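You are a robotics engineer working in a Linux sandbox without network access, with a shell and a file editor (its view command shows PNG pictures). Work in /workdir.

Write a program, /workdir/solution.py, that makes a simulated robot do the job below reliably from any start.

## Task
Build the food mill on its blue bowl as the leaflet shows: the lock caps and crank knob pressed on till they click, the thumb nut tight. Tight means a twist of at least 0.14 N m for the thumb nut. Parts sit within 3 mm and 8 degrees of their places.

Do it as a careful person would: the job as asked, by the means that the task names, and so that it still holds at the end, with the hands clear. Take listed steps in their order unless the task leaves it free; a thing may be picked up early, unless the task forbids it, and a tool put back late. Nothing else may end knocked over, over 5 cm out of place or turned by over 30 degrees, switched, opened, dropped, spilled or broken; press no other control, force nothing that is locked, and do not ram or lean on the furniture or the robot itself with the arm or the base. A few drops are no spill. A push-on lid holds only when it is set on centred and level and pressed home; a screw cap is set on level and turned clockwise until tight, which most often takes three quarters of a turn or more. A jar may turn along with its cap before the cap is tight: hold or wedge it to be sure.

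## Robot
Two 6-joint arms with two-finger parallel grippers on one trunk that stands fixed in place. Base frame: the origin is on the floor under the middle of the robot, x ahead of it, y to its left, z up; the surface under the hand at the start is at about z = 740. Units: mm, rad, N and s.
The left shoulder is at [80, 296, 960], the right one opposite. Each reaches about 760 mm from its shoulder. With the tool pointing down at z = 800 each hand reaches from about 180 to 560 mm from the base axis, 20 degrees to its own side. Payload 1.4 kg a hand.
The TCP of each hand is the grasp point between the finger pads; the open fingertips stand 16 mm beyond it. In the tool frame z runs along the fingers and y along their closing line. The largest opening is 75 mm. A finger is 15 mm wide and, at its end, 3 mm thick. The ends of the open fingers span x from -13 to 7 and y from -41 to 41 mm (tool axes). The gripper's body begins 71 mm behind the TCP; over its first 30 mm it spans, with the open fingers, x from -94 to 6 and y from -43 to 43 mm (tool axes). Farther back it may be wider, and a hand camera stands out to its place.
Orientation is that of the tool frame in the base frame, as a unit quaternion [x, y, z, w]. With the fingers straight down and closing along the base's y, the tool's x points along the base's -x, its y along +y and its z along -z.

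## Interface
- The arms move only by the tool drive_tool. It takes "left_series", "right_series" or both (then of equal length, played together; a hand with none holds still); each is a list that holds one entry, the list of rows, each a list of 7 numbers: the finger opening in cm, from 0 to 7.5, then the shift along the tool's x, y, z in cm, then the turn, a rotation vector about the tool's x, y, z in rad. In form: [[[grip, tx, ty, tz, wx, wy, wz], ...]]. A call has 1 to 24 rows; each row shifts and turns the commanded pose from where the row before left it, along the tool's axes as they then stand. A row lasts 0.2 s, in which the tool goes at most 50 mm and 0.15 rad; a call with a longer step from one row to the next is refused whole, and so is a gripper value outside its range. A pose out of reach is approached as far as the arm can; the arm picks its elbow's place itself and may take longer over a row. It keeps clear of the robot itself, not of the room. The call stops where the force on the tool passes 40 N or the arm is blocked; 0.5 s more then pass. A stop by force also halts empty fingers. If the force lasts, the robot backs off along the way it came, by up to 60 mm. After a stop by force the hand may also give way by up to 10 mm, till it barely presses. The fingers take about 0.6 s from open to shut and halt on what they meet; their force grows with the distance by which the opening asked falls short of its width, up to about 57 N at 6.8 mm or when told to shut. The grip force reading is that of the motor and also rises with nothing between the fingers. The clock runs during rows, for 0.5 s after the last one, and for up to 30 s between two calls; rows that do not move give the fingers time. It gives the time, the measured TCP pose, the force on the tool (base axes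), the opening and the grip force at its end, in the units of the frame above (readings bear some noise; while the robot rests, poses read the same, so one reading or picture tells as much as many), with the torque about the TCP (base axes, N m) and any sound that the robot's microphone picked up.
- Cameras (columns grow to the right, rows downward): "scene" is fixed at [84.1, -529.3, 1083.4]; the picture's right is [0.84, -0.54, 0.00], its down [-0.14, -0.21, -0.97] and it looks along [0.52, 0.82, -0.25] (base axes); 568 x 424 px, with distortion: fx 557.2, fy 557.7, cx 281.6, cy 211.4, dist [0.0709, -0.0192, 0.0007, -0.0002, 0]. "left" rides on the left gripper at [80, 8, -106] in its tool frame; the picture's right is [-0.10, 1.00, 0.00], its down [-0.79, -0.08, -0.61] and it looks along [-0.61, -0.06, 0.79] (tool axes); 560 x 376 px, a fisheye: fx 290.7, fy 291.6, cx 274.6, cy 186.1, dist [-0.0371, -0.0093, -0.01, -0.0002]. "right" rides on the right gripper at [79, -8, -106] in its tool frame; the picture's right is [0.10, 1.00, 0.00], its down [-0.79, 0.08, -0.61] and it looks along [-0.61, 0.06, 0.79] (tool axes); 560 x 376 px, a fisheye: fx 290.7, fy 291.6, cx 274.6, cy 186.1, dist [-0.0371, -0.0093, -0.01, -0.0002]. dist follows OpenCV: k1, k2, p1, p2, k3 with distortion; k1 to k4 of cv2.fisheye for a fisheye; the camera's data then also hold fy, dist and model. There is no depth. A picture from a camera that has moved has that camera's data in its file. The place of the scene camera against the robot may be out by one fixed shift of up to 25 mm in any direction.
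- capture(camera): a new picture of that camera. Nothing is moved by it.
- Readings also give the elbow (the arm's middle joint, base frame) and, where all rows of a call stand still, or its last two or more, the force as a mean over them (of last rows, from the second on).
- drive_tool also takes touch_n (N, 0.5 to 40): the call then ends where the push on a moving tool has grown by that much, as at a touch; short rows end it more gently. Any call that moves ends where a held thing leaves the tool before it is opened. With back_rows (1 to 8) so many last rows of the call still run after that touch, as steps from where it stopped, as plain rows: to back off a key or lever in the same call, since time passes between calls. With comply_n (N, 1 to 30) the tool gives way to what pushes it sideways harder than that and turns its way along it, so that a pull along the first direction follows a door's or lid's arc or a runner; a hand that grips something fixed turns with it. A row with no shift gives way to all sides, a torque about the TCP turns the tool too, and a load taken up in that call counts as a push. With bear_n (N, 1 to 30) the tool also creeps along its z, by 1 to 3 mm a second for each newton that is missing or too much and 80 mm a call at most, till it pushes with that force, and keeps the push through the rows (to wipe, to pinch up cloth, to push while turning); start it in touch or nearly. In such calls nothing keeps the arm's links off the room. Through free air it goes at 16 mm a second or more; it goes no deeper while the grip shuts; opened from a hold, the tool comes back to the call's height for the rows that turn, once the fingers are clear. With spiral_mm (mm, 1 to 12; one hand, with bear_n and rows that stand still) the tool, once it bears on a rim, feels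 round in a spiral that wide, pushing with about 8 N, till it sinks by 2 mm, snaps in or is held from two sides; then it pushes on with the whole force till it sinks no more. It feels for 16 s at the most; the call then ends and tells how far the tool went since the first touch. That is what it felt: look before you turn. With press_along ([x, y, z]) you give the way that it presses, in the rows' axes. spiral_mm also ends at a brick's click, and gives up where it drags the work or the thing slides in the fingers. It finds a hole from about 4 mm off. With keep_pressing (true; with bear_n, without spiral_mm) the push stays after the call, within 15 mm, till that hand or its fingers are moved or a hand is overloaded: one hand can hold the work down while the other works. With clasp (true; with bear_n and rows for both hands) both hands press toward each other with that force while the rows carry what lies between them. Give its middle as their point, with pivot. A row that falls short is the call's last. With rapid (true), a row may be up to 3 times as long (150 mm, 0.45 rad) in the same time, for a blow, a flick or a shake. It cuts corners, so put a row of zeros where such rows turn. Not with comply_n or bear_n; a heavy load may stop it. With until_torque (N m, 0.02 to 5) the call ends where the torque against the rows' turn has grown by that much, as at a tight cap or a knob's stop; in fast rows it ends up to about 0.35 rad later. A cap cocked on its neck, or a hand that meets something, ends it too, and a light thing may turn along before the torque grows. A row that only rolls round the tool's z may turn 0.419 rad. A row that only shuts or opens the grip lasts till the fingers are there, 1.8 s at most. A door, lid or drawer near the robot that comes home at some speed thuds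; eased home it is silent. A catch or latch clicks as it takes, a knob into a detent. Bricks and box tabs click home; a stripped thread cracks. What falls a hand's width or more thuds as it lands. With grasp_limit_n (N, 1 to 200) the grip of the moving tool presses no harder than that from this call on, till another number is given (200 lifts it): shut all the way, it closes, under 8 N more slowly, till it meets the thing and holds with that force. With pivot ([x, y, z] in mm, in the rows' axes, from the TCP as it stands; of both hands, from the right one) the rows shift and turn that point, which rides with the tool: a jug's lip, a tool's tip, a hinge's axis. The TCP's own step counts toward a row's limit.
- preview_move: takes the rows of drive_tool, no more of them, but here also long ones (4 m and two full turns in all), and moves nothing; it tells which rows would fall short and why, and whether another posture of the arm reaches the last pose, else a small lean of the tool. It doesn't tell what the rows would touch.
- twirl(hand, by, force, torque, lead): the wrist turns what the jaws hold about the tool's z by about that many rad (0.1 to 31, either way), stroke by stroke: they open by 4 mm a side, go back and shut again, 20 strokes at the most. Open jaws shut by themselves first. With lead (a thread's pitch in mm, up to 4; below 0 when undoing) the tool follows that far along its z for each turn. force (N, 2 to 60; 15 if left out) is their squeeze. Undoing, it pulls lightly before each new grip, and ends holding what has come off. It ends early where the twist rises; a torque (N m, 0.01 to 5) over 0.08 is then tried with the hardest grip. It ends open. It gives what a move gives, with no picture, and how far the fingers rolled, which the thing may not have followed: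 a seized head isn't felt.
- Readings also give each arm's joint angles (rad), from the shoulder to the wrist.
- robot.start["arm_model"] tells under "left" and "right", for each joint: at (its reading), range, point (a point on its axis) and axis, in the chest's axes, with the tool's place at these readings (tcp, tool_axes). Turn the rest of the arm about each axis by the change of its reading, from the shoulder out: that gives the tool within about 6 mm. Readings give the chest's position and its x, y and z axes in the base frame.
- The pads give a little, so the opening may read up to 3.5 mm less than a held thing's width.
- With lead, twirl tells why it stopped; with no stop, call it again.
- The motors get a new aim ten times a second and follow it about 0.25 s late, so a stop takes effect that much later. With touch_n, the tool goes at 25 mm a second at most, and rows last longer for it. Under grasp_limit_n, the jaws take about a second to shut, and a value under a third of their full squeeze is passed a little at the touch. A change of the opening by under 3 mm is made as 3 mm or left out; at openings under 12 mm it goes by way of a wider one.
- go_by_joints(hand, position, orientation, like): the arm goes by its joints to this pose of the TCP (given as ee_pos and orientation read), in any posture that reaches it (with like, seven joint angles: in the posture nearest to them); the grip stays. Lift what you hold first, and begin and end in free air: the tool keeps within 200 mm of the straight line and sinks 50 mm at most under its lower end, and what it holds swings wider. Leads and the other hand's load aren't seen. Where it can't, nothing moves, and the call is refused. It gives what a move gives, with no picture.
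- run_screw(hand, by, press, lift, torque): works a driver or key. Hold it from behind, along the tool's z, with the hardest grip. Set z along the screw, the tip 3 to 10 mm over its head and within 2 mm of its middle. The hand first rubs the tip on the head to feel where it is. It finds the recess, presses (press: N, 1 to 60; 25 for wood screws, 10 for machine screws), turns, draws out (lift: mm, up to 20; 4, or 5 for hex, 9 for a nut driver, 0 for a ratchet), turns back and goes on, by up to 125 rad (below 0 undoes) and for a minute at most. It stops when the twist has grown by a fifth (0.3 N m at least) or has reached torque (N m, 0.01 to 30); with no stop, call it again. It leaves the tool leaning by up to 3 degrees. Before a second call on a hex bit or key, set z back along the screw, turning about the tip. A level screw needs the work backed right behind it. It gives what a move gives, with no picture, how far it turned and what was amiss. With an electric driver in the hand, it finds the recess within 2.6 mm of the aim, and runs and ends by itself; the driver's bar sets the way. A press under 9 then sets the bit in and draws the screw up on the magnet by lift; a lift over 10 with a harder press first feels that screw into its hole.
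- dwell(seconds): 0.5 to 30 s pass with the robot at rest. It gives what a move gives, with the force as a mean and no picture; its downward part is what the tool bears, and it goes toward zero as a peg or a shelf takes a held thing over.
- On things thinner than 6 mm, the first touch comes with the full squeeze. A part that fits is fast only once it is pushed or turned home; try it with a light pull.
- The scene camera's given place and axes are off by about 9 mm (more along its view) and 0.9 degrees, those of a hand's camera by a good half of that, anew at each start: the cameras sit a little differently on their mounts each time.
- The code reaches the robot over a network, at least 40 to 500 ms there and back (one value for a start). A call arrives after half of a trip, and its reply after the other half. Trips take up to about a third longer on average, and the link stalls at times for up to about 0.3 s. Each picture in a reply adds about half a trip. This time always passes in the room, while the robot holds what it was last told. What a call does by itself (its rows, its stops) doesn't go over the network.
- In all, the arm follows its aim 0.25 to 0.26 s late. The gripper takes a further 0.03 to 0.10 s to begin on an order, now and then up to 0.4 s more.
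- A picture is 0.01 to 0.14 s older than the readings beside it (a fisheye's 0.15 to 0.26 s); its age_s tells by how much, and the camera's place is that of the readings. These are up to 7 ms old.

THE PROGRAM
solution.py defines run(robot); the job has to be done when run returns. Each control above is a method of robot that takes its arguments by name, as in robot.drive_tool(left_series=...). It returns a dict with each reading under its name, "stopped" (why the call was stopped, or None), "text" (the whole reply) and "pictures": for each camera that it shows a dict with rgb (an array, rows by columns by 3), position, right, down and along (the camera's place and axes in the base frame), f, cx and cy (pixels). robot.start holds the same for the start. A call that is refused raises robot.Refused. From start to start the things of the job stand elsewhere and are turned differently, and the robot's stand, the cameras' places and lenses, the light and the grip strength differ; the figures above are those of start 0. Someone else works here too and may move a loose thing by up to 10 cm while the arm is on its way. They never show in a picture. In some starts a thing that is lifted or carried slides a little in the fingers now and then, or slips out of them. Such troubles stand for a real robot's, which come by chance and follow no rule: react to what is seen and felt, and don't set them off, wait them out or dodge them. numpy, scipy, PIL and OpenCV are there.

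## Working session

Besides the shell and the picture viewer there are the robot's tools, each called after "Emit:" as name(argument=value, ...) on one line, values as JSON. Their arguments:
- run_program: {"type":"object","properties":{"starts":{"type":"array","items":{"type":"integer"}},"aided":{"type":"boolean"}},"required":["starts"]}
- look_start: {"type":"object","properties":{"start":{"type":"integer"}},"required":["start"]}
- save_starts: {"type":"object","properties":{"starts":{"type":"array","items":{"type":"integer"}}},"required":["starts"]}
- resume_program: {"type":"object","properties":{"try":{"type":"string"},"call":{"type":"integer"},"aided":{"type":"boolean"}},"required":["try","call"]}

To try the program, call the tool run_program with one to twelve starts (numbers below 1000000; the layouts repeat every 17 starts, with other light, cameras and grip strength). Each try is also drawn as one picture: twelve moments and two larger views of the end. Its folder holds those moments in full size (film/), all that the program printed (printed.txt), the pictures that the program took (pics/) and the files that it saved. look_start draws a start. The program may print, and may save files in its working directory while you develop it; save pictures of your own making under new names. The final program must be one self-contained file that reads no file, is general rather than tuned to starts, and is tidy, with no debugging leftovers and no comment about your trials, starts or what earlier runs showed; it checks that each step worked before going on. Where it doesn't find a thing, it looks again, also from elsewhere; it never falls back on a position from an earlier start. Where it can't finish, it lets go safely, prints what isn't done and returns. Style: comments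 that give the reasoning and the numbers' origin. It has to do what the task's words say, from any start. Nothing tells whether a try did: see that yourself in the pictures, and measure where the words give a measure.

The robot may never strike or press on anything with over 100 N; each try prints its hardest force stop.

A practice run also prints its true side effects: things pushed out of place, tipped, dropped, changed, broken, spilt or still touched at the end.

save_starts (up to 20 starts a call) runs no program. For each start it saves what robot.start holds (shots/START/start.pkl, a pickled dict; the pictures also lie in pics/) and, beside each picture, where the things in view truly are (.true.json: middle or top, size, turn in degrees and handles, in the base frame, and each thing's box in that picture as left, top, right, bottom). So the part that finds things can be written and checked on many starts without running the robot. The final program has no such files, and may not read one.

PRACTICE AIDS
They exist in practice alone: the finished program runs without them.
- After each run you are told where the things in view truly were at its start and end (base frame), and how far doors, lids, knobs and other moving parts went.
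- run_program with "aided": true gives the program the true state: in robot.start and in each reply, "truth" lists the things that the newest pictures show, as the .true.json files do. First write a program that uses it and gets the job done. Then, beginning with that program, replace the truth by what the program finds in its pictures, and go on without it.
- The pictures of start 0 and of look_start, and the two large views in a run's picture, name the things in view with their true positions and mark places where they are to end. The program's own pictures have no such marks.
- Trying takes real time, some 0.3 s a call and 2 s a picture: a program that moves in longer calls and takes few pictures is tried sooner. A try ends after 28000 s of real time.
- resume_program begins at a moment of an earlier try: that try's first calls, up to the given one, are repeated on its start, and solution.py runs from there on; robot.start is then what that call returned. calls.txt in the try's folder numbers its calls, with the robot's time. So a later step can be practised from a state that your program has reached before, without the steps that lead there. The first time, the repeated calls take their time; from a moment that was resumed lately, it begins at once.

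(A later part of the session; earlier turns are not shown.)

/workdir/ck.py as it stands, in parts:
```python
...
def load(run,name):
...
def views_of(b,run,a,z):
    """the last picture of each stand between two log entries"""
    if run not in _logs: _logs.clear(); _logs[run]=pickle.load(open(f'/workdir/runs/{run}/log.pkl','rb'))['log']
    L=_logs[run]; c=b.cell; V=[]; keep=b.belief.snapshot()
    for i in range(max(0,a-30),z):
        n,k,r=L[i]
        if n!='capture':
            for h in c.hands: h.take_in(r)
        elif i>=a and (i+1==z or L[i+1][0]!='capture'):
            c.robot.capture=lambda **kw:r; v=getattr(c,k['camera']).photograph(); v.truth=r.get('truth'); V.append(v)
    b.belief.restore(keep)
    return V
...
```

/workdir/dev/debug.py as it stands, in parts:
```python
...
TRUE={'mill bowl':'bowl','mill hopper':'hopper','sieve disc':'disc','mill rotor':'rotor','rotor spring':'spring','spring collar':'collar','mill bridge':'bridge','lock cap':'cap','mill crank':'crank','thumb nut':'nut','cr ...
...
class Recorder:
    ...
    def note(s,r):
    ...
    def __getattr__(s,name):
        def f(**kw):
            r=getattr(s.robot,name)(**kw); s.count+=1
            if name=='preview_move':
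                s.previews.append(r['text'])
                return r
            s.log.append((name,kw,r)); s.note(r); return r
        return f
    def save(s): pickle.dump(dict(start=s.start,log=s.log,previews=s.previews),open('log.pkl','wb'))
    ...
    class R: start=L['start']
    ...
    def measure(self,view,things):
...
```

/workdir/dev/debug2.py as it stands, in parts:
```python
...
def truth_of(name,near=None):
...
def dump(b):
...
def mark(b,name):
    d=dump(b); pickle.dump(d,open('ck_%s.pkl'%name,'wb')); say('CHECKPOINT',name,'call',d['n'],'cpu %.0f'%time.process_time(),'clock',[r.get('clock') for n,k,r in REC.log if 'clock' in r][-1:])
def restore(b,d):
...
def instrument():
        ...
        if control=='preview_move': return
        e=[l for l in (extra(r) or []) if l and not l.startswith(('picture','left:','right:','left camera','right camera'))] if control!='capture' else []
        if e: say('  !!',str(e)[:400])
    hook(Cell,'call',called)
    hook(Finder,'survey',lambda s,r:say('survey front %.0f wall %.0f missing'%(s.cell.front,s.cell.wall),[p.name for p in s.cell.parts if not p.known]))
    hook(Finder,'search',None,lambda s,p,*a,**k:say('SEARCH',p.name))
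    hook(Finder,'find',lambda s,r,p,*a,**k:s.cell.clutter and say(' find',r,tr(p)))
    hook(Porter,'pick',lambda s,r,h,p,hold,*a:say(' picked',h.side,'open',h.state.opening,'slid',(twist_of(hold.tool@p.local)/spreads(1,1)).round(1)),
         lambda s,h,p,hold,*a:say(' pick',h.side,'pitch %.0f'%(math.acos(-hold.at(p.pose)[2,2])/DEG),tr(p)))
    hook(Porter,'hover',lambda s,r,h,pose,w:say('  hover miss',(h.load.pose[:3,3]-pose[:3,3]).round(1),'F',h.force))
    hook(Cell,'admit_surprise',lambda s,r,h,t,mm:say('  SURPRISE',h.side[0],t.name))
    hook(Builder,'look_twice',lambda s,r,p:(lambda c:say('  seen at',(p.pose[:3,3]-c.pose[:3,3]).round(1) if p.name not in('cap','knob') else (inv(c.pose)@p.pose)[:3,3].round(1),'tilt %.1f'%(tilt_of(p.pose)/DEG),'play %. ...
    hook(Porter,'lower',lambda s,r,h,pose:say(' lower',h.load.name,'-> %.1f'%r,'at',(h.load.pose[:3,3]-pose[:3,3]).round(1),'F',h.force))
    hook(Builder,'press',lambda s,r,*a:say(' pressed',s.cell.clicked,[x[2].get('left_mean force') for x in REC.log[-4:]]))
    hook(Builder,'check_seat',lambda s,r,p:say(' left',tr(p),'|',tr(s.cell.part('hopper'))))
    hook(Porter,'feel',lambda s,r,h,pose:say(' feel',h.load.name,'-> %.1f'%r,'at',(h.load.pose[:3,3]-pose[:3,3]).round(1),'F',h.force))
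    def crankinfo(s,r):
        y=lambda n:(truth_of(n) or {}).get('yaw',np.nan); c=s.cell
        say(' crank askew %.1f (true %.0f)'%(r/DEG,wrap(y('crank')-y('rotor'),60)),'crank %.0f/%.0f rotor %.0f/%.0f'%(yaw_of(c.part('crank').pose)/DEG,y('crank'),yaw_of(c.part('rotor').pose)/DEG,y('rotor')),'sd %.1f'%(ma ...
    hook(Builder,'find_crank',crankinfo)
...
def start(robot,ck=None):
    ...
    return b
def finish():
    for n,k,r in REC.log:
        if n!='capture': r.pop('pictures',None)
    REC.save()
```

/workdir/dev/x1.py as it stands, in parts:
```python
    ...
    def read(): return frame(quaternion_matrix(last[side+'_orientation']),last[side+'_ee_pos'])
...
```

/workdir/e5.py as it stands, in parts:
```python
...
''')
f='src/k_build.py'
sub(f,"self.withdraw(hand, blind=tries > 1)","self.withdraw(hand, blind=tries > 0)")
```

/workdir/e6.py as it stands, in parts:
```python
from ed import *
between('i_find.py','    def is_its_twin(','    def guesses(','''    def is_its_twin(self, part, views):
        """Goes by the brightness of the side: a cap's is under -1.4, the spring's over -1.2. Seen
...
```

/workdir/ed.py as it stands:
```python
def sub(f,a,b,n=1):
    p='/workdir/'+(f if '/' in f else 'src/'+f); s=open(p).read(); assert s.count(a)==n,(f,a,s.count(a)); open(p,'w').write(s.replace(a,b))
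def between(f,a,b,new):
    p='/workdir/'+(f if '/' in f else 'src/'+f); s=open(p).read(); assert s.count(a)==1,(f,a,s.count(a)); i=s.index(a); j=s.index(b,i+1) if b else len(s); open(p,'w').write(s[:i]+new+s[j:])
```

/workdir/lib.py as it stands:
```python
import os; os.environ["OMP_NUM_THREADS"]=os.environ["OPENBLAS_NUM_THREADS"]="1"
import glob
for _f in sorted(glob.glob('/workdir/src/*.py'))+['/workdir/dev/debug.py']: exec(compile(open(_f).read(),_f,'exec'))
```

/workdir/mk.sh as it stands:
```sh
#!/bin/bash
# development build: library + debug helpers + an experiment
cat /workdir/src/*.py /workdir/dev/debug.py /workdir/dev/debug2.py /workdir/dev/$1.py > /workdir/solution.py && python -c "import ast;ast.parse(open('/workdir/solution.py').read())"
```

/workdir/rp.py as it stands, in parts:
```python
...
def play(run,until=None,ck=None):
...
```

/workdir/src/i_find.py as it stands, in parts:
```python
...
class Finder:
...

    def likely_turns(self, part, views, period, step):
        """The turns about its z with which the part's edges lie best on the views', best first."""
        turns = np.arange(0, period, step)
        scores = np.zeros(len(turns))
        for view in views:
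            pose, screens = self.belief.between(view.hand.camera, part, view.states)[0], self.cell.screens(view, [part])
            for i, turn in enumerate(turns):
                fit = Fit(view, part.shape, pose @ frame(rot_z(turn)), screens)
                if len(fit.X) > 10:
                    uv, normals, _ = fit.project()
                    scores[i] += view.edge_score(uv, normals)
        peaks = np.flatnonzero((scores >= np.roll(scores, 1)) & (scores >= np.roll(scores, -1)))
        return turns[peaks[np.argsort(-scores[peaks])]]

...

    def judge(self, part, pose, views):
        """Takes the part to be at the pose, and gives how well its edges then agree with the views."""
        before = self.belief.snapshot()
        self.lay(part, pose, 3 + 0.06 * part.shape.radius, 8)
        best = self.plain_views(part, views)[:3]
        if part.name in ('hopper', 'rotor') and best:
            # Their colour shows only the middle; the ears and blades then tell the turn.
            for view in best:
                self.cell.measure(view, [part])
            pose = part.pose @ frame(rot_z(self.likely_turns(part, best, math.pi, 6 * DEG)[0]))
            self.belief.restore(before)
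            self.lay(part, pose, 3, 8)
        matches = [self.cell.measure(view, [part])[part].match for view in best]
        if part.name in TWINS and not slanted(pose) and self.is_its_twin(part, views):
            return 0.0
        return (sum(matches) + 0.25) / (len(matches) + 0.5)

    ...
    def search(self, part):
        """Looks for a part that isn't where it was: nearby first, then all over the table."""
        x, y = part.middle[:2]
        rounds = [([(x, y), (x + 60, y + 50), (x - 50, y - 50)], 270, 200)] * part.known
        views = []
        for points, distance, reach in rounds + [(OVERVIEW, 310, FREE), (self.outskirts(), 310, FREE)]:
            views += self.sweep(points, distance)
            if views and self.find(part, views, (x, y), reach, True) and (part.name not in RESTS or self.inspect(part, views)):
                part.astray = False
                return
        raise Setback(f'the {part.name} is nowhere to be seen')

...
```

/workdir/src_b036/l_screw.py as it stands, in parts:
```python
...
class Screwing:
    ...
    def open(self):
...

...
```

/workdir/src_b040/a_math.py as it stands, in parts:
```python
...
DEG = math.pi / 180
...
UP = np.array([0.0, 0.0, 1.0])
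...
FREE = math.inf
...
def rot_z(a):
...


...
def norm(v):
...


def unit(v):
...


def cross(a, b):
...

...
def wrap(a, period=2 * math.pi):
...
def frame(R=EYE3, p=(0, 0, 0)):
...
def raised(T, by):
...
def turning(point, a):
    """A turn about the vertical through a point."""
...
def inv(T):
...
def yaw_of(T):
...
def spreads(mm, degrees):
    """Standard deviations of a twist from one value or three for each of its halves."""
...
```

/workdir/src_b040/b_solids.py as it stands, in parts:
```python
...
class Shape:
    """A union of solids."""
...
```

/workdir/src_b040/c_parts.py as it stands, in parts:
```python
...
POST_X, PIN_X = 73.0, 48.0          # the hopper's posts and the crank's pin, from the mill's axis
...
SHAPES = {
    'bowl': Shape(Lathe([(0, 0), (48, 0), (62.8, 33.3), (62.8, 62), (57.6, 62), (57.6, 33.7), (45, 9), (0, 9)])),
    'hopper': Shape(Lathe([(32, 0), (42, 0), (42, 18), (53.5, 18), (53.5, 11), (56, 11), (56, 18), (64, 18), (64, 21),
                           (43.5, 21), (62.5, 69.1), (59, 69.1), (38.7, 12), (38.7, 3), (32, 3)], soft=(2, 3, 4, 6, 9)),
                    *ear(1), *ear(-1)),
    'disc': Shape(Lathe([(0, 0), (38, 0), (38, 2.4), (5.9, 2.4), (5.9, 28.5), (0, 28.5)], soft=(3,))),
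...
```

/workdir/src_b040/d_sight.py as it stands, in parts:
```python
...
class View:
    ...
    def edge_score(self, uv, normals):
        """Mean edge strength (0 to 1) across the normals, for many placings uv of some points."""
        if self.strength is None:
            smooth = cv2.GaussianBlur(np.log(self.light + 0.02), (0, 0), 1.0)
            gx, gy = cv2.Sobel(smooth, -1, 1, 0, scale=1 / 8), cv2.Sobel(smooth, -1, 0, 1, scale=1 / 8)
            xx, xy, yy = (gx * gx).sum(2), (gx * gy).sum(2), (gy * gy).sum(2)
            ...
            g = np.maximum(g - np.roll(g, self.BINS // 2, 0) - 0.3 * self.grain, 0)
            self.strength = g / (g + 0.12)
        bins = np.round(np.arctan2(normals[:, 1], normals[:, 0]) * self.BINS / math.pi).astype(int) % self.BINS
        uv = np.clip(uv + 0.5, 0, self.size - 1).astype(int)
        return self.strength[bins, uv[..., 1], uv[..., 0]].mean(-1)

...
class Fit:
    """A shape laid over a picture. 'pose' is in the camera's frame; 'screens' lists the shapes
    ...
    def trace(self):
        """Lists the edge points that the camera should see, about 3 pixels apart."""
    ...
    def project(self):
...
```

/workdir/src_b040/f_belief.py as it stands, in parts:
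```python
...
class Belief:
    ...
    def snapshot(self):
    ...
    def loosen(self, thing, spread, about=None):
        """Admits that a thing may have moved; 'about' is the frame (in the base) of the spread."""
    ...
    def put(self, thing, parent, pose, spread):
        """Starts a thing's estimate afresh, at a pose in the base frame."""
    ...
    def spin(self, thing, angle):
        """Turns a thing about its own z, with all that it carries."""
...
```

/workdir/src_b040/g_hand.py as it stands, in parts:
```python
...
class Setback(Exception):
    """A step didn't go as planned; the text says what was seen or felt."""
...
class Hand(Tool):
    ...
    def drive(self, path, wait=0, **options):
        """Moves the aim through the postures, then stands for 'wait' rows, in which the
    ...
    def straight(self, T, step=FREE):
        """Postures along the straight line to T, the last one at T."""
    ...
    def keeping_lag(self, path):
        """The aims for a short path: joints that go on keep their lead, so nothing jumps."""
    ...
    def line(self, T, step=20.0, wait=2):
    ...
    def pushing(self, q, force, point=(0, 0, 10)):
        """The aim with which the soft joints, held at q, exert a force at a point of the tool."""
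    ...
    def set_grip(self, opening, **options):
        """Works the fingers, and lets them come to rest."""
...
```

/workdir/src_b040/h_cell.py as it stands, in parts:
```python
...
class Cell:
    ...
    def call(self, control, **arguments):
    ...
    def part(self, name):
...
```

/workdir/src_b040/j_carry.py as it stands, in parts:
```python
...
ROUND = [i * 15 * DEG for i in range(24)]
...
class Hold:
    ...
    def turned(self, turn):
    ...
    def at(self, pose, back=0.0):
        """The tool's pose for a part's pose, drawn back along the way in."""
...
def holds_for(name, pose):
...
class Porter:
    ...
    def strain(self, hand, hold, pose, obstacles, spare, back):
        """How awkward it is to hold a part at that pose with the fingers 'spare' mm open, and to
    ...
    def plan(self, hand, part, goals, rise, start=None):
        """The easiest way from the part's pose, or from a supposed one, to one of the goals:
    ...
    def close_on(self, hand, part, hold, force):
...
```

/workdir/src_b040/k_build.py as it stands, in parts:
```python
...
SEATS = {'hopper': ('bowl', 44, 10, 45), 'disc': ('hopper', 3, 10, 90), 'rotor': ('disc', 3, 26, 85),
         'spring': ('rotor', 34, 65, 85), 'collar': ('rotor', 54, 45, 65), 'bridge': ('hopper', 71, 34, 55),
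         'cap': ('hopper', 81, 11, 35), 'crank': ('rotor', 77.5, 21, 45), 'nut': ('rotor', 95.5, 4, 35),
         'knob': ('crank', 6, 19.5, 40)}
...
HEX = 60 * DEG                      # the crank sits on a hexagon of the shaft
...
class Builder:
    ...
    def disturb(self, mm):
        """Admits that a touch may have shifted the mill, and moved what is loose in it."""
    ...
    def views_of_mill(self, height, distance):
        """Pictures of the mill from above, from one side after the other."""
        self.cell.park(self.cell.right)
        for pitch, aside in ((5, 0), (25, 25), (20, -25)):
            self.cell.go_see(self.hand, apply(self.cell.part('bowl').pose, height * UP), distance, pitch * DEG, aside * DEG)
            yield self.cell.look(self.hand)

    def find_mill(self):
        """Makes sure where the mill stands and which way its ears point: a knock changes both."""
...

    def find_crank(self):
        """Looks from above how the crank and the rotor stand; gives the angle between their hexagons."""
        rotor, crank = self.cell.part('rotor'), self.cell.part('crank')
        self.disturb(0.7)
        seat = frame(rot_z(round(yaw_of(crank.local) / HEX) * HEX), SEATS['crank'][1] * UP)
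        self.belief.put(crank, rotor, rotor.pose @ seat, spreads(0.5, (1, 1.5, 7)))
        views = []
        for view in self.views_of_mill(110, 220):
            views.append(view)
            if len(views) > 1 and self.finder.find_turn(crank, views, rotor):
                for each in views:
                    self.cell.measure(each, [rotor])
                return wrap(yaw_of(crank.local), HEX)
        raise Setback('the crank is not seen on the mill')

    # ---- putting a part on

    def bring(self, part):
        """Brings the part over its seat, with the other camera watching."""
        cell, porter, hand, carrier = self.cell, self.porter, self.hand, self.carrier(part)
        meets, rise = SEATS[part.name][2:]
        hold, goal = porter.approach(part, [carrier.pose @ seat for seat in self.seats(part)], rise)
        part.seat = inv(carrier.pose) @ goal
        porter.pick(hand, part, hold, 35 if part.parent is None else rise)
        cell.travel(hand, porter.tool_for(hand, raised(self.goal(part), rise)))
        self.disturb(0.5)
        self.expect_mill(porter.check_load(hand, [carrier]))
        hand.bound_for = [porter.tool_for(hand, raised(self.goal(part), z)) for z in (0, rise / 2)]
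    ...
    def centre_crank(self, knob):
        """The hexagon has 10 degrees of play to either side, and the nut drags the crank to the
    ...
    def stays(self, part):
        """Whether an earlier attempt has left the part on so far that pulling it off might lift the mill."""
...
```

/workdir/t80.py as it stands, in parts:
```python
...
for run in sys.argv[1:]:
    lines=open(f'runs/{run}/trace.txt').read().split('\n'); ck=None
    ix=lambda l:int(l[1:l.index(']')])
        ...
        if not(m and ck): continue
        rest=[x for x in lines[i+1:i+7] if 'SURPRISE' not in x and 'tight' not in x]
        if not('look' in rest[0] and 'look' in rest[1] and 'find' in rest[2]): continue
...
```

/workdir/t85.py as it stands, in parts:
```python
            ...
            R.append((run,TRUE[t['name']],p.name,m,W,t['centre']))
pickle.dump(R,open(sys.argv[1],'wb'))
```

View /workdir/v/a.png

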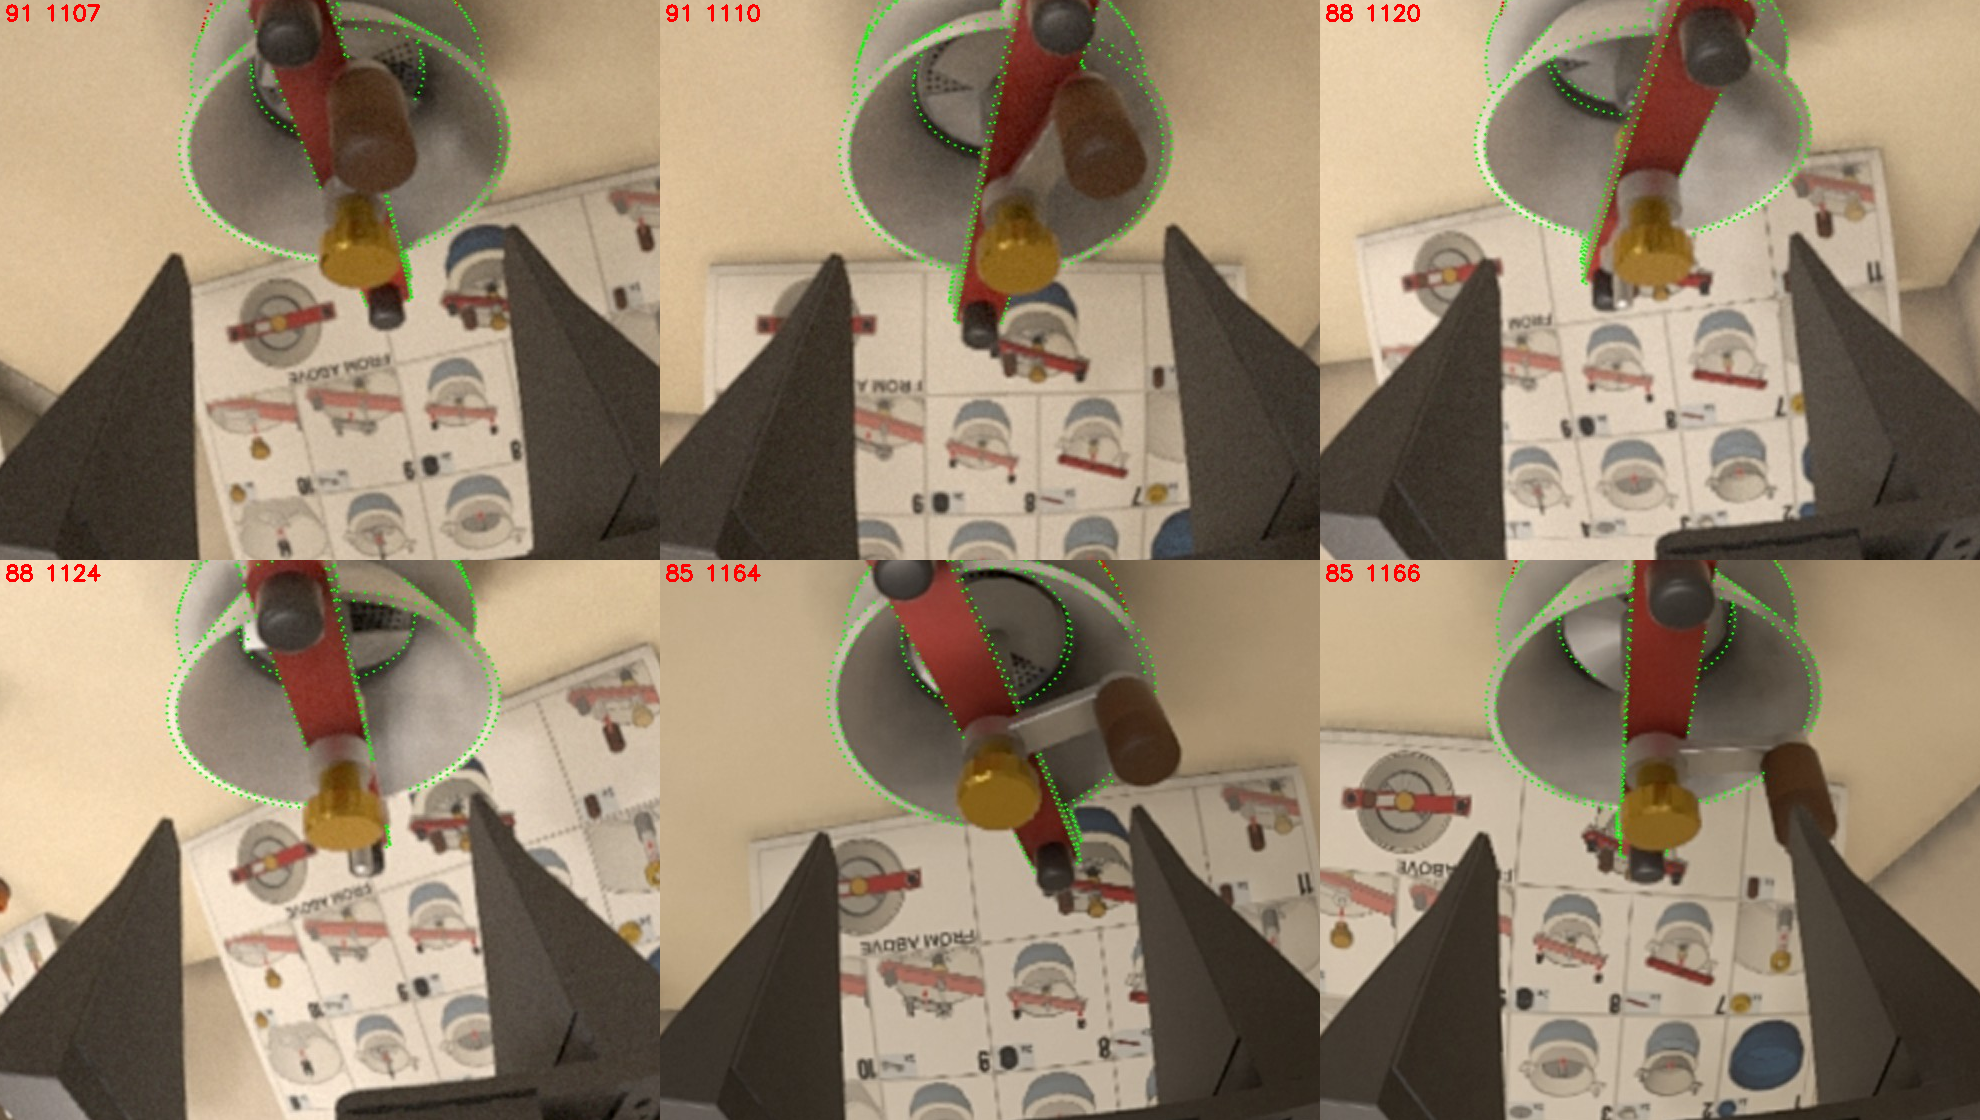

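```bash
cd /workdir; cat > e7.py <<'EOF'
from ed import *
# debug build: pictures go to disk
sub('dev/debug.py',"            s.log.append((name,kw,r)); s.note(r); return r","""            slim={k:v for k,v in r.items() if k!='pictures'}
            if name=='capture':
                with open('pictures.tmp','ab') as h: pickle.dump(r['pictures'],h)
            s.log.append((name,kw,slim)); s.note(r); return r""")
between('dev/debug2.py','def finish():',None,'''def finish():
    if os.path.exists('pictures.tmp'):
        with open('pictures.tmp','rb') as h:
            for n,k,r in REC.log:
                if n=='capture': r['pictures']=pickle.load(h)
        os.remove('pictures.tmp')
    REC.save()
''')
sub('dev/debug2.py',"math.acos(-hold.at(p.pose)[2,2])","np.arccos(min(1,-hold.at(p.pose)[2,2]))")
sub('dev/debug2.py',"'cpu %.0f'%time.process_time(),","'cpu %.0f'%time.process_time(),'peak %d MB'%(__import__('resource').getrusage(0).ru_maxrss/1e3),")
# leaner views
sub('d_sight.py',"self.strength = g / (g + 0.12)","self.strength = (g / (g + 0.12)).astype(np.float16)")
sub('d_sight.py',"return self.strength[bins, uv[..., 1], uv[..., 0]].mean(-1)","return self.strength[bins, uv[..., 1], uv[..., 0]].mean(-1, dtype=np.float32)")
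between('i_find.py','    def likely_turns(','    def judge(','''    def likely_turns(self, part, views, along, period, step):
        """The turns about the z of 'along' with which the part's edges lie best on the views', best first."""
        turns = np.arange(0, period, step)
        scores = np.zeros(len(turns))
        for view in views:
            axis, screens = self.belief.between(view.hand.camera, along, view.states)[0], self.cell.screens(view, [part])
            for i, turn in enumerate(turns):
                fit = Fit(view, part.shape, axis @ frame(rot_z(turn)) @ inv(along.pose) @ part.pose, screens)
                if len(fit.X) > 10:
                    uv, normals, _ = fit.project()
                    scores[i] += view.edge_score(uv, normals)
        peaks = np.flatnonzero((scores >= np.roll(scores, 1)) & (scores >= np.roll(scores, -1)))
        return turns[peaks[np.argsort(-scores[peaks])]]

    def find_turn(self, part, views, along, period=2 * math.pi):
        """Finds how far a part has turned about the mill's axis, together with 'along'; gives
        whether the views show that. A turn that hides much of it would fit by its middle alone."""
        before, best = self.belief.snapshot(), (0.62, None)
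        plain = 0.4 if part.name in ('bridge', 'knob') or any(p.parent is part for p in self.cell.parts) else 0.7
        for turn in self.likely_turns(part, views, along, period, 4 * DEG)[:5]:
            self.belief.spin(along, wrap(turn, period))
            self.belief.loosen(along, spreads(0, (0, 0, 8)))
            fits = [self.cell.measure(view, [part])[part] for view in views]
            matches = [fit.match for fit in fits if fit.seen > plain]
            if matches and np.mean(matches) > best[0]:
                best = np.mean(matches), self.belief.snapshot()
            self.belief.restore(before)
        self.belief.restore(best[1] or before)
        return best[1] is not None

''')
sub('i_find.py',"self.likely_turns(part, best, math.pi, 6 * DEG)","self.likely_turns(part, best, part, math.pi, 6 * DEG)")
sub('k_build.py',"for pitch, aside in ((5, 0), (25, 25), (20, -25)):","for pitch, aside in ((5, 0), (25, 25), (20, -25), (20, 50), (20, -50)):")
sub('k_build.py','''        views = []
        for view in self.views_of_mill(110, 220):
            views.append(view)
            if len(views) > 1 and self.finder.find_turn(crank, views, rotor):
                for each in views:
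                    self.cell.measure(each, [rotor])
''','''        # Once the knob is on, it hides much of the crank, and is itself the plainer mark.
        mark = next((part for part in self.cell.parts if part.parent is crank), crank)
        views = []
        for view in self.views_of_mill(110, 220):
            views.append(view)
            if len(views) > 1 and self.finder.find_turn(mark, views, rotor):
                for each in views:
                    self.cell.measure(each, [rotor])
''')
EOF
python e7.py
cat > dev/x21.py <<'EOF'
def run(robot):
    import glob
    for ck in ('041_start93/ck_11_1119','041_start83/ck_11_1135','041_start83/ck_11_1232'):
        ck='/workdir/runs/'+ck+'.pkl'
        if norm(np.array(pickle.load(open(ck,'rb'))['nodes'][0]['state'][0][:3,3])-robot.start['left_ee_pos'])<1: break
    b=start(robot,ck); c=b.cell; h=b.hand; P=b.porter; knob=c.part('knob'); rotor=c.part('rotor')
    def tru():
        c.call('capture',camera='scene'); T=dict(REC.truth_now) if 0 else None
        y=lambda n:(truth_of(n) or {}).get('yaw',np.nan)
        if np.isnan(y('rotor')+y('crank')): c.call('capture',camera='left')
        return np.array([y('crank'),y('rotor'),y('nut'),y('bowl')])
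    try:
        b.find_mill(); b.find_crank()
        for name,push,step,grip in (('plain',0,3,15),('up3',-3,3,15),('down4',4,3,15),('down10',10,3,15),('slow',0,.4,15),('fast',0,20,15),('open',0,3,0),('open slow',0,.4,0),('open fast',0,20,0)):
            hold=P.plan(h,knob,[knob.pose],45)[1]; P.close_on(h,knob,hold,15)
            if not grip: h.set_grip(h.state.opening+4)
            a=tru(); sg=-np.sign(wrap(a[0]-a[1],60)-.1); f0=h.force.copy()
            T=turning(rotor.middle,sg*(14 if grip else 17)*DEG)@h.pose
            path=h.keeping_lag(h.straight(T,step))
            if push: h.drive([h.pushing(h.aim,-1.5*push*UP)],2); path=[h.pushing(q,-1.5*push*UP) for q in path]
            h.drive(path,2); z=tru()
            print(name,'askew',wrap(a[0]-a[1],60),'crank',wrap(z[0]-a[0],360),'rotor',wrap(z[1]-a[1],360),'nut',wrap(z[2]-a[2],360),'bowl',z[3]-a[3],'F',f0,h.force)
            h.drive([h.state.q],1); h.set_grip(h.state.opening+14); h.line(raised(h.pose,45)); b.find_crank()
    except Exception as e:
        import traceback; traceback.print_exc()
    finally: mark(b,'end'); finish()
EOF
./mk.sh x21; rm -rf runs/02[0-7]_* runs/01* runs/00*; du -sh runs
```

```text
26G	runs
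```

Emit:
resume_program(try="041_start93", call=1422, aided=true)

```text
start 93: the program ran to its end; ended at 2080 s after 293 calls; force stops 0; side effects: none; picture: runs/042_start93/film.png
truly, at the start (base frame, mm): mill bowl middle [514.0, 116.0, 771.0], turned -92.0 degrees; mill hopper middle [561.0, 349.0, 786.0], turned -138.0 degrees; sieve disc middle [570.0, -169.0, 754.0], turned 142.0 degrees; mill rotor middle [564.0, -33.0, 790.0], turned -40.0 degrees; rotor spring middle [423.0, -223.0, 750.0], turned 115.0 degrees; spring collar middle [301.0, -192.0, 745.0], turned 59.0 degrees; mill bridge middle [399.0, -77.0, 745.0], turned 37.0 degrees; mill crank middle [345.0, 335.0, 753.0], turned -126.0 degrees; lock cap middle [474.0, 242.0, 748.0], turned -11.0 degrees; lock cap middle [305.0, 142.0, 748.0], turned -88.0 degrees; thumb nut middle [343.0, 16.0, 751.0], turned 59.0 degrees; crank knob middle [387.0, 216.0, 751.0], turned -70.0 degrees; red tin lid middle [324.0, -306.0, 746.0], turned -91.0 degrees; annatto tin middle [409.0, -307.0, 764.0], turned -91.0 degrees; orange tin lid middle [322.0, -386.0, 746.0], turned -91.0 degrees; thyme tin middle [407.0, -387.0, 764.0], turned -91.0 degrees
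truly, at the end (base frame, mm): mill bowl middle [515.0, 116.0, 771.0], turned -93.0 degrees; mill hopper middle [515.0, 116.0, 830.0], turned 170.0 degrees; sieve disc middle [516.0, 114.0, 801.0], turned -177.0 degrees; mill rotor middle [516.0, 114.0, 840.0], turned -51.0 degrees; mill bridge middle [516.0, 115.0, 860.0], turned -10.0 degrees; mill crank middle [504.0, 134.0, 881.0], turned 122.0 degrees; lock cap middle [444.0, 129.0, 873.0], turned -36.0 degrees; lock cap middle [587.0, 103.0, 873.0], turned -71.0 degrees; thumb nut middle [516.0, 114.0, 890.0], turned 78.0 degrees; crank knob middle [491.0, 155.0, 890.0], turned 178.0 degrees; orange tin lid middle [322.0, -386.0, 746.0], turned -91.0 degrees; green tin lid middle [321.0, -466.0, 746.0], turned -91.0 degrees; thyme tin middle [407.0, -387.0, 764.0], turned -91.0 degrees; chili tin middle [406.0, -467.0, 764.0], turned -91.0 degrees; red tin lid middle [324.0, -306.0, 746.0], turned -91.0 degrees; annatto tin middle [409.0, -307.0, 764.0], turned -91.0 degrees
plain askew -8.0 crank 13.0 rotor 7.0 nut 7.0 bowl 0.0 F [ 2.53 -0.62  1.69] [2.79 0.29 1.95]
up3 askew -2.0 crank 13.0 rotor -1.0 nut -1.0 bowl 0.0 F [ 0.72 -0.36  0.77] [1.93 0.23 1.54]
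down4 askew 12.0 crank -11.0 rotor -10.0 nut -10.0 bowl 0.0 F [-0.01 -0.14  0.01] [-3.07  0.42  3.94]
down10 askew 11.0 crank -8.0 rotor -7.0 nut -7.0 bowl 0.0 F [ 0.75 -0.36  1.84] [-2.03 -0.25 10.64]
slow askew 9.0 crank -14.0 rotor -1.0 nut -1.0 bowl 0.0 F [ 1.69 -0.53 -0.05] [-2.18  0.36  0.2 ]
fast askew -3.0 crank 12.0 rotor 9.0 nut 9.0 bowl 0.0 F [-2.63  1.15 -0.14] [ 1.91 -0.05  3.12]
open askew 0.0 crank 16.0 rotor 1.0 nut 1.0 bowl 0.0 F [ 0.7  -0.45  0.38] [ 0.78  0.35 -0.68]
open slow askew 15.0 crank -13.0 rotor -1.0 nut -1.0 bowl 0.0 F [ 0.95 -0.51  0.74] [-3.27  0.3  -0.56]
open fast askew 3.0 crank -10.0 rotor 0.0 nut 0.0 bowl 0.0 F [ 0.95 -0.08  0.77] [-3.12  0.02  0.02]
```

```bash
cd /workdir; cat > e8.py <<'EOF'
from ed import *
between('k_build.py','    def centre_crank(','    def stays(','''    def centre_crank(self, knob):
        """The hexagon has 12 degrees of play to either side, and the nut drags the crank to the
        end of it. So the crank is pushed back to the middle by its knob. The fingers stay loose:
        a load along the knob would cock the crank, and the shaft would turn along."""
        porter, hand, rotor = self.porter, self.hand, self.cell.part('rotor')
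        for _ in range(4):
            askew = self.find_crank()
            if abs(askew) < 3.5 * DEG:
                return
            way, obstacles = unit(cross(UP, knob.middle - rotor.middle)), self.cell.obstacles(knob)
            holds = [hold.turned(turn) for hold in holds_for('knob', knob.pose) for turn in ROUND]
            squares = [abs(hold.at(knob.pose)[:3, 1] @ way) for hold in holds]
            costs = [hold.cost + 4 / square + porter.strain(hand, hold, knob.pose, obstacles, 20, 45) if square > 0.5 else FREE
                     for hold, square in zip(holds, squares)]
            if min(costs) == FREE:
                raise Setback('there is no way to hold the knob')
            best = np.argmin(costs)
            porter.close_on(hand, knob, holds[best], 15)
            hand.set_grip(hand.state.opening + 4)
            # The finger first crosses a gap of about 2 mm.
            hand.line(turning(rotor.middle, -askew - math.copysign(2 / PIN_X / squares[best], askew)) @ hand.pose, 1)
            hand.set_grip(hand.state.opening + 10)
            hand.line(raised(hand.pose, 45))
        raise Setback(f'the crank stays {askew / DEG:.0f} degrees askew on the shaft')

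''')
EOF
python e8.py; ./mk.sh full
cat > t87.py <<'EOF'
# find_crank offline, on the views that the runs took
from ck import *
import re
for run in sys.argv[1:]:
    lines=open(f'runs/{run}/trace.txt').read().split('\n'); ix=lambda l:int(l[1:l.index(']')]); out=[]
    if not glob.glob(f'runs/{run}/log.pkl') or not any('crank askew' in l for l in lines): continue
    on=False
    for i,l in enumerate(lines):
        on|='left knob' in l
        if 'crank askew' not in l: continue
        j=i-1; n=0
        while 'look l' in lines[j] and 'kno:' not in lines[j] and 'nut:' not in lines[j] or 'SURPRISE' in lines[j] or 'tight' in lines[j]: j-=1
        looks=[ix(x) for x in lines[j+1:i] if 'look l' in x]
        b=load(run,'end' if on else '11_'); c=b.cell
        if on!=(c.part('knob').parent is c.part('crank')): continue
        V=views_of(b,run,looks[0]-1,looks[-1]); b.cell.clutter=[]
        def gen(*a):
            for v in V:
                c.measure(v,[c.part('hopper'),c.part('bridge')],.55,4.); yield v
        b.views_of_mill=gen; y=lambda n:next(t['yaw'] for v in V for t in v.truth if TRUE.get(t['name'])==n)
        try:
            a=b.find_crank()/DEG; e=wrap(yaw_of(c.part('crank').pose)/DEG-y('crank'),360)
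            out.append('%s%+.0f/%+.0f'%('XX' if abs(e)>5 else '',a-wrap(y('crank')-y('rotor'),60),e))
        except Setback: out.append('none')
        except StopIteration: out.append('?')
    print(run,*out,flush=True)
EOF
L=($(ls runs | grep -E '^(037|040|041)_start')); (timeout 570 python t87.py ${L[@]:0:22} > s0.txt 2>&1 &  timeout 570 python t87.py ${L[@]:22} > s1.txt 2>&1; wait); cat s0.txt s1.txt | cut -c1-150
```

```text
037_start58 -1/-0 +1/-0
037_start59 +2/+0 -2/+1 -0/-0 -0/-1
037_start60 +0/-0 +0/-1
037_start62 +0/+0 +0/+0 +1/-0 -0/-1 +1/+1
037_start63 +1/+1 -1/+0 +15/+0 +2/+2
037_start65 -0/-0 +1/+0 -2/+1 -1/+2
037_start67 -4/-1 -1/-2 -1/-0 -3/-1 -2/-0
037_start68 -0/-1 +1/-2 -0/-2 +1/-1
037_start69 none none
040_start71 +1/+0 -0/+0 -1/-0 -1/-1
040_start73 -1/-1 +2/+0 +1/+1 +1/+0
040_start74 -3/-1 -2/-3
040_start75 +0/-1 +0/-0 +3/+2
040_start76 +2/+0 +1/+0 -3/-1
040_start77 -0/-0 -1/-1
040_start78 +1/-0 +0/-1
040_start79 +1/-0 -1/+0 -0/+1 -1/+0
040_start80 +2/+1 -0/-0 +1/+2 +2/+2
040_start81 -1/-0 +0/+0 +1/+1 +1/+1
041_start82 -0/+0 -2/+0 +0/+2 -1/+1
041_start83 +0/-1 +1/-1 -0/-1 -0/-1 -0/-1 -1/-1 +2/+0 -2/-2 -1/+0 -1/+1 -1/-0 +0/+1 -0/+0
041_start85 +1/+0 +1/+0 +6/-1 +6/-1 +2/-1 -1/-1 -1/-1
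041_start86 -1/+1 +1/+0 +1/+1 +0/+2
041_start88 -2/+0 +2/+0 +3/+2
041_start89 +1/-0 -0/-0
041_start90 +11/-0 +1/-0 +2/+2 +3/+2
041_start91 -4/-1 -4/-0 -3/-0 -4/+0 -3/-1 -3/-0
041_start93 +1/+0 +1/-0 -1/-1 -2/-3 -1/-2 -3/-3 -3/-3 -2/+0 +4/+2
```

```bash
cd /workdir; python - <<'EOF'
s=open('t87.py').read()
s=s.replace("            out.append('%s%+.0f/%+.0f'%('XX' if abs(e)>5 else '',a-wrap(y('crank')-y('rotor'),60),e))","""            r=c.part('rotor'); d=wrap(y('rotor')-yaw_of(r.pose)/DEG,180); T=np.arange(-24,25,1.); S=[];N=[]
            for v in V:
                pose=b.belief.between(v.hand.camera,r,v.states)[0]; scr=c.screens(v,[r]); s=[];nn=[]
                for t in T:
                    f=Fit(v,BL,pose@frame(rot_z((t+d)*DEG)),scr); nn.append(len(f.X))
                    s.append(v.edge_score(*f.project()[:2]) if len(f.X)>2 else 0)
                S.append(s);N.append(nn)
            R.append((run,d,np.array(S),np.array(N)))
            out.append('%+.0f:%+.0f'%(-d,T[np.sum(S,0).argmax()]))""")
s=s.replace("for run in sys.argv[1:]:","R=[]; BL=Shape(*SHAPES['rotor'].solids[1:])\nfor run in sys.argv[2:]:")+"pickle.dump(R,open(sys.argv[1],'wb'))\n"
open('t88.py','w').write(s)
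EOF
L=($(ls runs | grep -E '^(037|040|041)_start')); (timeout 570 python t88.py tw0.pkl ${L[@]:0:22} > s0.txt 2>&1 &  timeout 570 python t88.py tw1.pkl ${L[@]:22} > s1.txt 2>&1; wait); cat s0.txt s1.txt | cut -c1-150
```

```text
037_start58 +0:+3 -1:+2
037_start59 -1:+2 +2:+3 -0:+2 -1:+0
037_start60 -0:-1 -1:+1
037_start62 -0:+0 +0:+1 -1:-2 -1:-4 -1:-2
037_start63 -0:+1 +1:+0 -15:-4 -0:-1
037_start65 -0:+2 -1:+0 +3:+0 +2:-1
037_start67 +3:+2 -1:+1 +0:+0 +2:+3 +2:+2
037_start68 -1:+1 -3:-3 -1:+16 -1:-2
037_start69 none none
040_start71 -1:+1 +1:+0 +1:+1 -0:+0
040_start73 -0:+1 -1:-1 -0:-1 -0:+1
040_start74 +2:+3 -1:+1
040_start75 -1:+1 -1:-1 -1:+0
040_start76 -2:+0 -1:+1 +2:+2
040_start77 +0:+3 +0:+1
040_start78 -1:+2 -2:+1
040_start79 -1:+0 +1:+0 +1:-2 +1:+0
040_start80 -2:+0 +0:+3 +1:+2 -0:+0
040_start81 +0:+1 -0:+4 +0:-3 +0:+2
041_start82 +0:-1 +2:+0 +2:-1 +3:-1
041_start83 -1:+0 -2:+2 -1:+1 -1:+2 -1:+1 -0:+1 -2:+2 +1:+4 +1:+1 +2:+0 +1:+2 +0:+3 +1:+2
041_start85 -1:-1 -1:-1 -7:-3 -7:-1 -3:+4 -0:+2 +0:+2
041_start86 +1:+0 -1:+1 -0:+0 +1:-1
041_start88 +2:-2 -1:-1 -1:+3
041_start89 -1:-1 -0:-1
041_start90 -12:-3 -1:-4 -0:+0 -1:+0
041_start91 +3:+2 +3:+5 +3:+2 +4:+6 +3:+2 +2:+3
041_start93 -1:-1 -1:+1 -1:+2 -1:+0 -1:+1 +0:+1 -0:+1 +2:+2 -2:+1
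```

```bash
cd /workdir; cat > e9.py <<'EOF'
from ed import *
between('k_build.py','    def find_crank(','    # ---- putting a part on','''    def find_crank(self):
        """Looks from above how the crank and the rotor stand; gives the angle between their hexagons."""
        rotor, crank = self.cell.part('rotor'), self.cell.part('crank')
        self.disturb(0.7)
        seat = frame(rot_z(round(yaw_of(crank.local) / HEX) * HEX), SEATS['crank'][1] * UP)
        self.belief.put(crank, rotor, rotor.pose @ seat, spreads(0.5, (1, 1.5, 4)))
        # Once the knob is on, it hides much of the crank, and is itself the plainer mark.
        mark = next((part for part in self.cell.parts if part.parent is crank), crank)
        views = []
        for view in self.views_of_mill(110, 220):
            views.append(view)
            if len(views) > 1 and self.finder.find_turn(mark, views, rotor):
                break
        else:
            raise Setback('the crank is not seen on the mill')
        # The rotor's blades lie deep in the hopper and show faintly, so their fit is begun
        # from several turns within the hexagon's play.
        before, tries = self.belief.snapshot(), []
        for turn in np.arange(-12, 13, 6) * DEG:
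            self.belief.spin(rotor, turn)
            self.belief.spin(crank, -turn)
            tries.append((sum(self.cell.measure(view, [rotor])[rotor].match for view in views), self.belief.snapshot()))
            self.belief.restore(before)
        self.belief.restore(max(tries, key=lambda each: each[0])[1])
        return wrap(yaw_of(crank.local), HEX)

''')
EOF
python e9.py; ./mk.sh full; L=($(ls runs | grep -E '^(037|040|041)_start')); (timeout 570 python t87.py ${L[@]:0:22} > s0.txt 2>&1 &  timeout 570 python t87.py ${L[@]:22} > s1.txt 2>&1; wait); cat s0.txt s1.txt | cut -c1-150
```

```text
037_start58 +0/-0 +1/-0
037_start59 +2/+0 -1/+1 -0/-0 +0/-1
037_start60 +0/-0 +1/-0
037_start62 +0/+0 +0/+0 -0/-1 -1/-2 +0/+0
037_start63 +2/+1 -0/+0 -0/-0 +2/+2
037_start65 +2/-0 -1/+0 -3/+0 -2/+1
037_start67 -3/-1 -1/-2 -2/-0 -2/-0 -2/+0
037_start68 -0/-1 +1/-2 -8/-2 +1/-0
037_start69 none none
040_start71 +1/+0 +0/+0 -1/-0 -1/-1
040_start73 -3/-1 +1/+0 -1/-1 +1/+0
040_start74 -3/-1 -2/-3
040_start75 +0/-1 +1/-0 -1/-2
040_start76 +2/+0 +2/+0 -4/-2
040_start77 -1/-0 +0/+0
040_start78 -1/-0 -6/-2
040_start79 +1/-0 -1/+0 +1/+2 -0/+1
040_start80 +2/+1 -0/-0 +1/+2 +1/+1
040_start81 -1/-0 +0/+0 +0/+0 +1/+1
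041_start82 -3/+0 -2/+0 -1/+1 -2/+1
041_start83 +0/-1 +1/-1 +1/-0 -1/-2 -1/-1 -1/-1 -0/+0 +0/-1 +0/+1 -0/+2 -1/+0 +1/+1 +1/+1
041_start85 +1/+0 +1/+0 +3/-1 +4/-1 -3/-0 +6/-1 -1/-1
041_start86 -0/+1 +1/+0 +1/+1 +3/+0
041_start88 +2/+0 +1/+0 +1/+1
041_start89 +1/-0 -0/-0
041_start90 -2/-0 +1/-0 +3/+2 +4/+3
041_start91 -5/-2 -5/-1 -3/+0 -5/-1 -3/+0 -5/-1
041_start93 +4/+0 +2/+0 +0/-0 -2/-3 -1/-1 -2/-2 -3/-3 -1/-0 -2/+1
```

```bash
cd /workdir; awk '/== knob/{p=1} p' runs/037_start69/trace.txt | grep -E "look l|askew|SETB|left knob" | cut -c1-110 | (head -5; echo ...; tail -5); python - <<'EOF'
from ed import *
sub('k_build.py',"if len(views) > 1 and self.finder.find_turn(mark, views, rotor):","if len(views) > 2 and self.finder.find_turn(mark, views, rotor):")
EOF
for s in 86 88 ; do ./show.sh 041_start$s 150 | grep -B7 -A12 -m1 SETBACK; echo; done
```

```text
[1074]   look l bow:0.58! hop:0.71 bri:0.64
[1077]   look l bow:0.62! hop:0.64 bri:0.69
[1077]  crank askew -4.0 (true -4) crank 118/119 rotor 122/-57 sd 0.4 nut-rot -68
[1080]   look l bow:0.72 hop:0.85 bri:0.88 kno:0.86
[1083]   look l kno:0.94
...
[101]  lower disc -> 1.4 at [ 0.7  3.5 -0.5] F [-3.21 -3.99  6.88]
[108]  pick left pitch 22 disc est [381.2 142.6 754.2] y48 t0.1 z740.0 true [384 144 754] y170 t0 z740
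[119]  picked left open 10.9 slid [-0.3 -1.8 -0.8 -0.7  0.4  0.1]
[168]  lower disc -> 1.4 at [-0.2  0.1 -0.1] F [-3.39 -0.96  5.16]
[174]  left disc est [514.2 150.9 801.6] y87 t0.8 z787.4 true [517 153 801] y-151 t0 z787 | hop [517 152 830] y147 t0 z784
[174] == rotor
[179]  pick left pitch 40 rotor est [562.8 -30.7 789.7] y146 t0.2 z740.2 true [565 -28 790] y-34 t0 z740
[181] SETBACK the rotor is not where it was seen
[181] WITHDRAW left None False
[185] WITHDRAW right None False
[189] == rotor
[195]  mill hop [517 152 830] y147 t0 z784
[195] SEARCH rotor
[204]  find True rotor est [556.4 -82.9 789.4] y-14 t0.1 z739.9 true [558 -81 790] y-14 t0 z740
[205]  pick left pitch 45 rotor est [556.4 -82.9 789.4] y-14 t0.1 z739.9 true [558 -81 790] y-14 t0 z740
[219]  picked left open 10.1 slid [ 1.1 -0.9  2.7 -0.8 -1.   1.7]
[244]  lower rotor -> 1.5 at [ 2.8 -1.3 -0.6] F [-2.76  1.14  6.98]
[250]  left rotor est [515.4 149.3 840.5] y11 t0.5 z791.0 true [519 151 840] y11 t0 z790 | hop [517 152 830] y147 t0 z784
[250] == spring
[253]  pick left pitch 22 spring est [367.5 307.2 749.8] y-1 t0.0 z739.9 true [371 309 750] y60 t0 z740

[33]  pick left pitch 30 hop [628 386 786] y-13 t0 z740
[46]  picked left open 3.2 slid [ 1.3 -0.4 -0.7  0.3 -0.1 -1. ]
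[92]  lower hopper -> 0.1 at [-0.4  0.5 -1.1] F [ 0.08 -0.97  3.01]
[98]  left hop [619 214 830] y-23 t0 z784
[98] == disc
[103]  pick right pitch 50 disc est [ 713.8 -167.2  754.1] y-0 t0.2 z739.9 true [ 715 -166  754] y-44 t0 z740
[112]   !! ['stopped in row 4 (right hand): the held thing left the tool; the commanded pose is now the measured one']
[112] SETBACK the right arm was stopped: stopped in row 4 (right hand): the held thing left the tool; the commanded pose is now the measured one
[112] WITHDRAW left None False
[116] WITHDRAW right disc False
[120] == disc
[126]  mill hop [619 214 830] y-23 t0 z784
[126] SEARCH disc
[135]  find True disc est [ 715.3 -166.2  754.3] y-0 t0.1 z740.0 true [ 716 -164  754] y-37 t0 z740
[136]  pick right pitch 50 disc est [ 715.3 -166.2  754.3] y-0 t0.1 z740.0 true [ 716 -164  754] y-37 t0 z740
[153]  picked right open 10.5 slid [-2.5 -0.4 -3.  -0.   0.9 -0. ]
[162]  lower disc -> 0.4 at [ 6.   4.9 -1.3] F [-3.23 -3.05  6.44]
[169]  pick left pitch 34 disc est [544.7 104.2 754.2] y23 t0.1 z739.9 true [547 106 754] y-14 t0 z740
[182]  picked left open 10.7 slid [ 0.4 -0.4  1.7  0.   0.2  0. ]
[222]  lower disc -> 0.9 at [-0.3  0.4 -1.6] F [-2.87  0.51  8.45]
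```

```bash
cd /workdir; ./mk.sh full; ls runs/037_start69/ | grep ck_ | tr '\n' ' '; grep -E "askew|left knob|== knob" runs/037_start69/trace.txt | cut -c1-100; cat > t89.py <<'EOF'
from ck import *
run='037_start69'; b=load(run,'11_'); c=b.cell; V=views_of(b,run,1073,1077); print(len(V),[len(v.truth) for v in V])
for v in V: print({p.name:round(f.match,2) for p,f in c.measure(v,[c.part('hopper'),c.part('bridge')],.55,4.).items()})
cr,r=c.part('crank'),c.part('rotor'); print(cr.parent.name,yaw_of(cr.pose)/DEG,cr.local.round(1))
seat = frame(rot_z(round(yaw_of(cr.local) / HEX) * HEX), SEATS['crank'][1] * UP)
b.disturb(.7); b.belief.put(cr, r, r.pose @ seat, spreads(0.5, (1, 1.5, 4)))
T=b.finder.likely_turns(cr,V,r,2*math.pi,4*DEG)[:6]; print((T+yaw_of(cr.pose))/DEG%360)
s=b.belief.snapshot()
for t in T:
    b.belief.spin(r,t); b.belief.loosen(r,spreads(0,(0,0,8))); F=[c.measure(v,[cr])[cr] for v in V]; print([(round(f.match,2),round(f.seen,2)) for f in F],yaw_of(cr.pose)/DEG); b.belief.restore(s)
EOF
python t89.py
```

```text
ck_10_736.pkl ck_11_1071.pkl ck_1_20.pkl ck_2_86.pkl ck_3_170.pkl ck_4_242.pkl ck_5_329.pkl ck_6_386.pkl ck_7_487.pkl ck_8_554.pkl ck_9_616.pkl ck_9_653.pkl ck_end.pkl ck_screw.pkl ck_tighten.pkl [1071] == knob
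[1077]  crank askew -4.0 (true -4) crank 118/119 rotor 122/-57 sd 0.4 nut-rot -68
[1135]  left knob est [495.8 186.8 889.8] y-20 t2.2 z874.1 true [497 191 890] y161 t1 z874 | hopper 
[1141]  crank askew -3.3 (true -4) crank 116/115 rotor 119/-61 sd 0.6 nut-rot -68
2 [16, 16]
{'hopper': 0.72, 'bridge': 0.64}
{'hopper': 0.66, 'bridge': 0.68}
rotor 163.36087472319392 [[ 1.   0.   0.1 -0.6]
 [-0.   1.   0.  -0.2]
 [-0.1 -0.   1.  79.2]
 [ 0.   0.   0.   1. ]]
[119.75 355.75 331.75 303.75  11.75 343.75]
[(0.79, 0.86), (0.69, 0.88)] 118.4370808571716
[(0.5, 0.51), (0.75, 0.44)] -5.686742685550916
[(0.64, 0.46), (0.4, 0.75)] -26.447536714556993
[(0.5, 0.81), (0.38, 0.86)] -62.13793905652728
[(0.48, 0.55), (0.81, 0.43)] -3.745115113674119
[(0.64, 0.46), (0.4, 0.75)] -26.197629931672566
```

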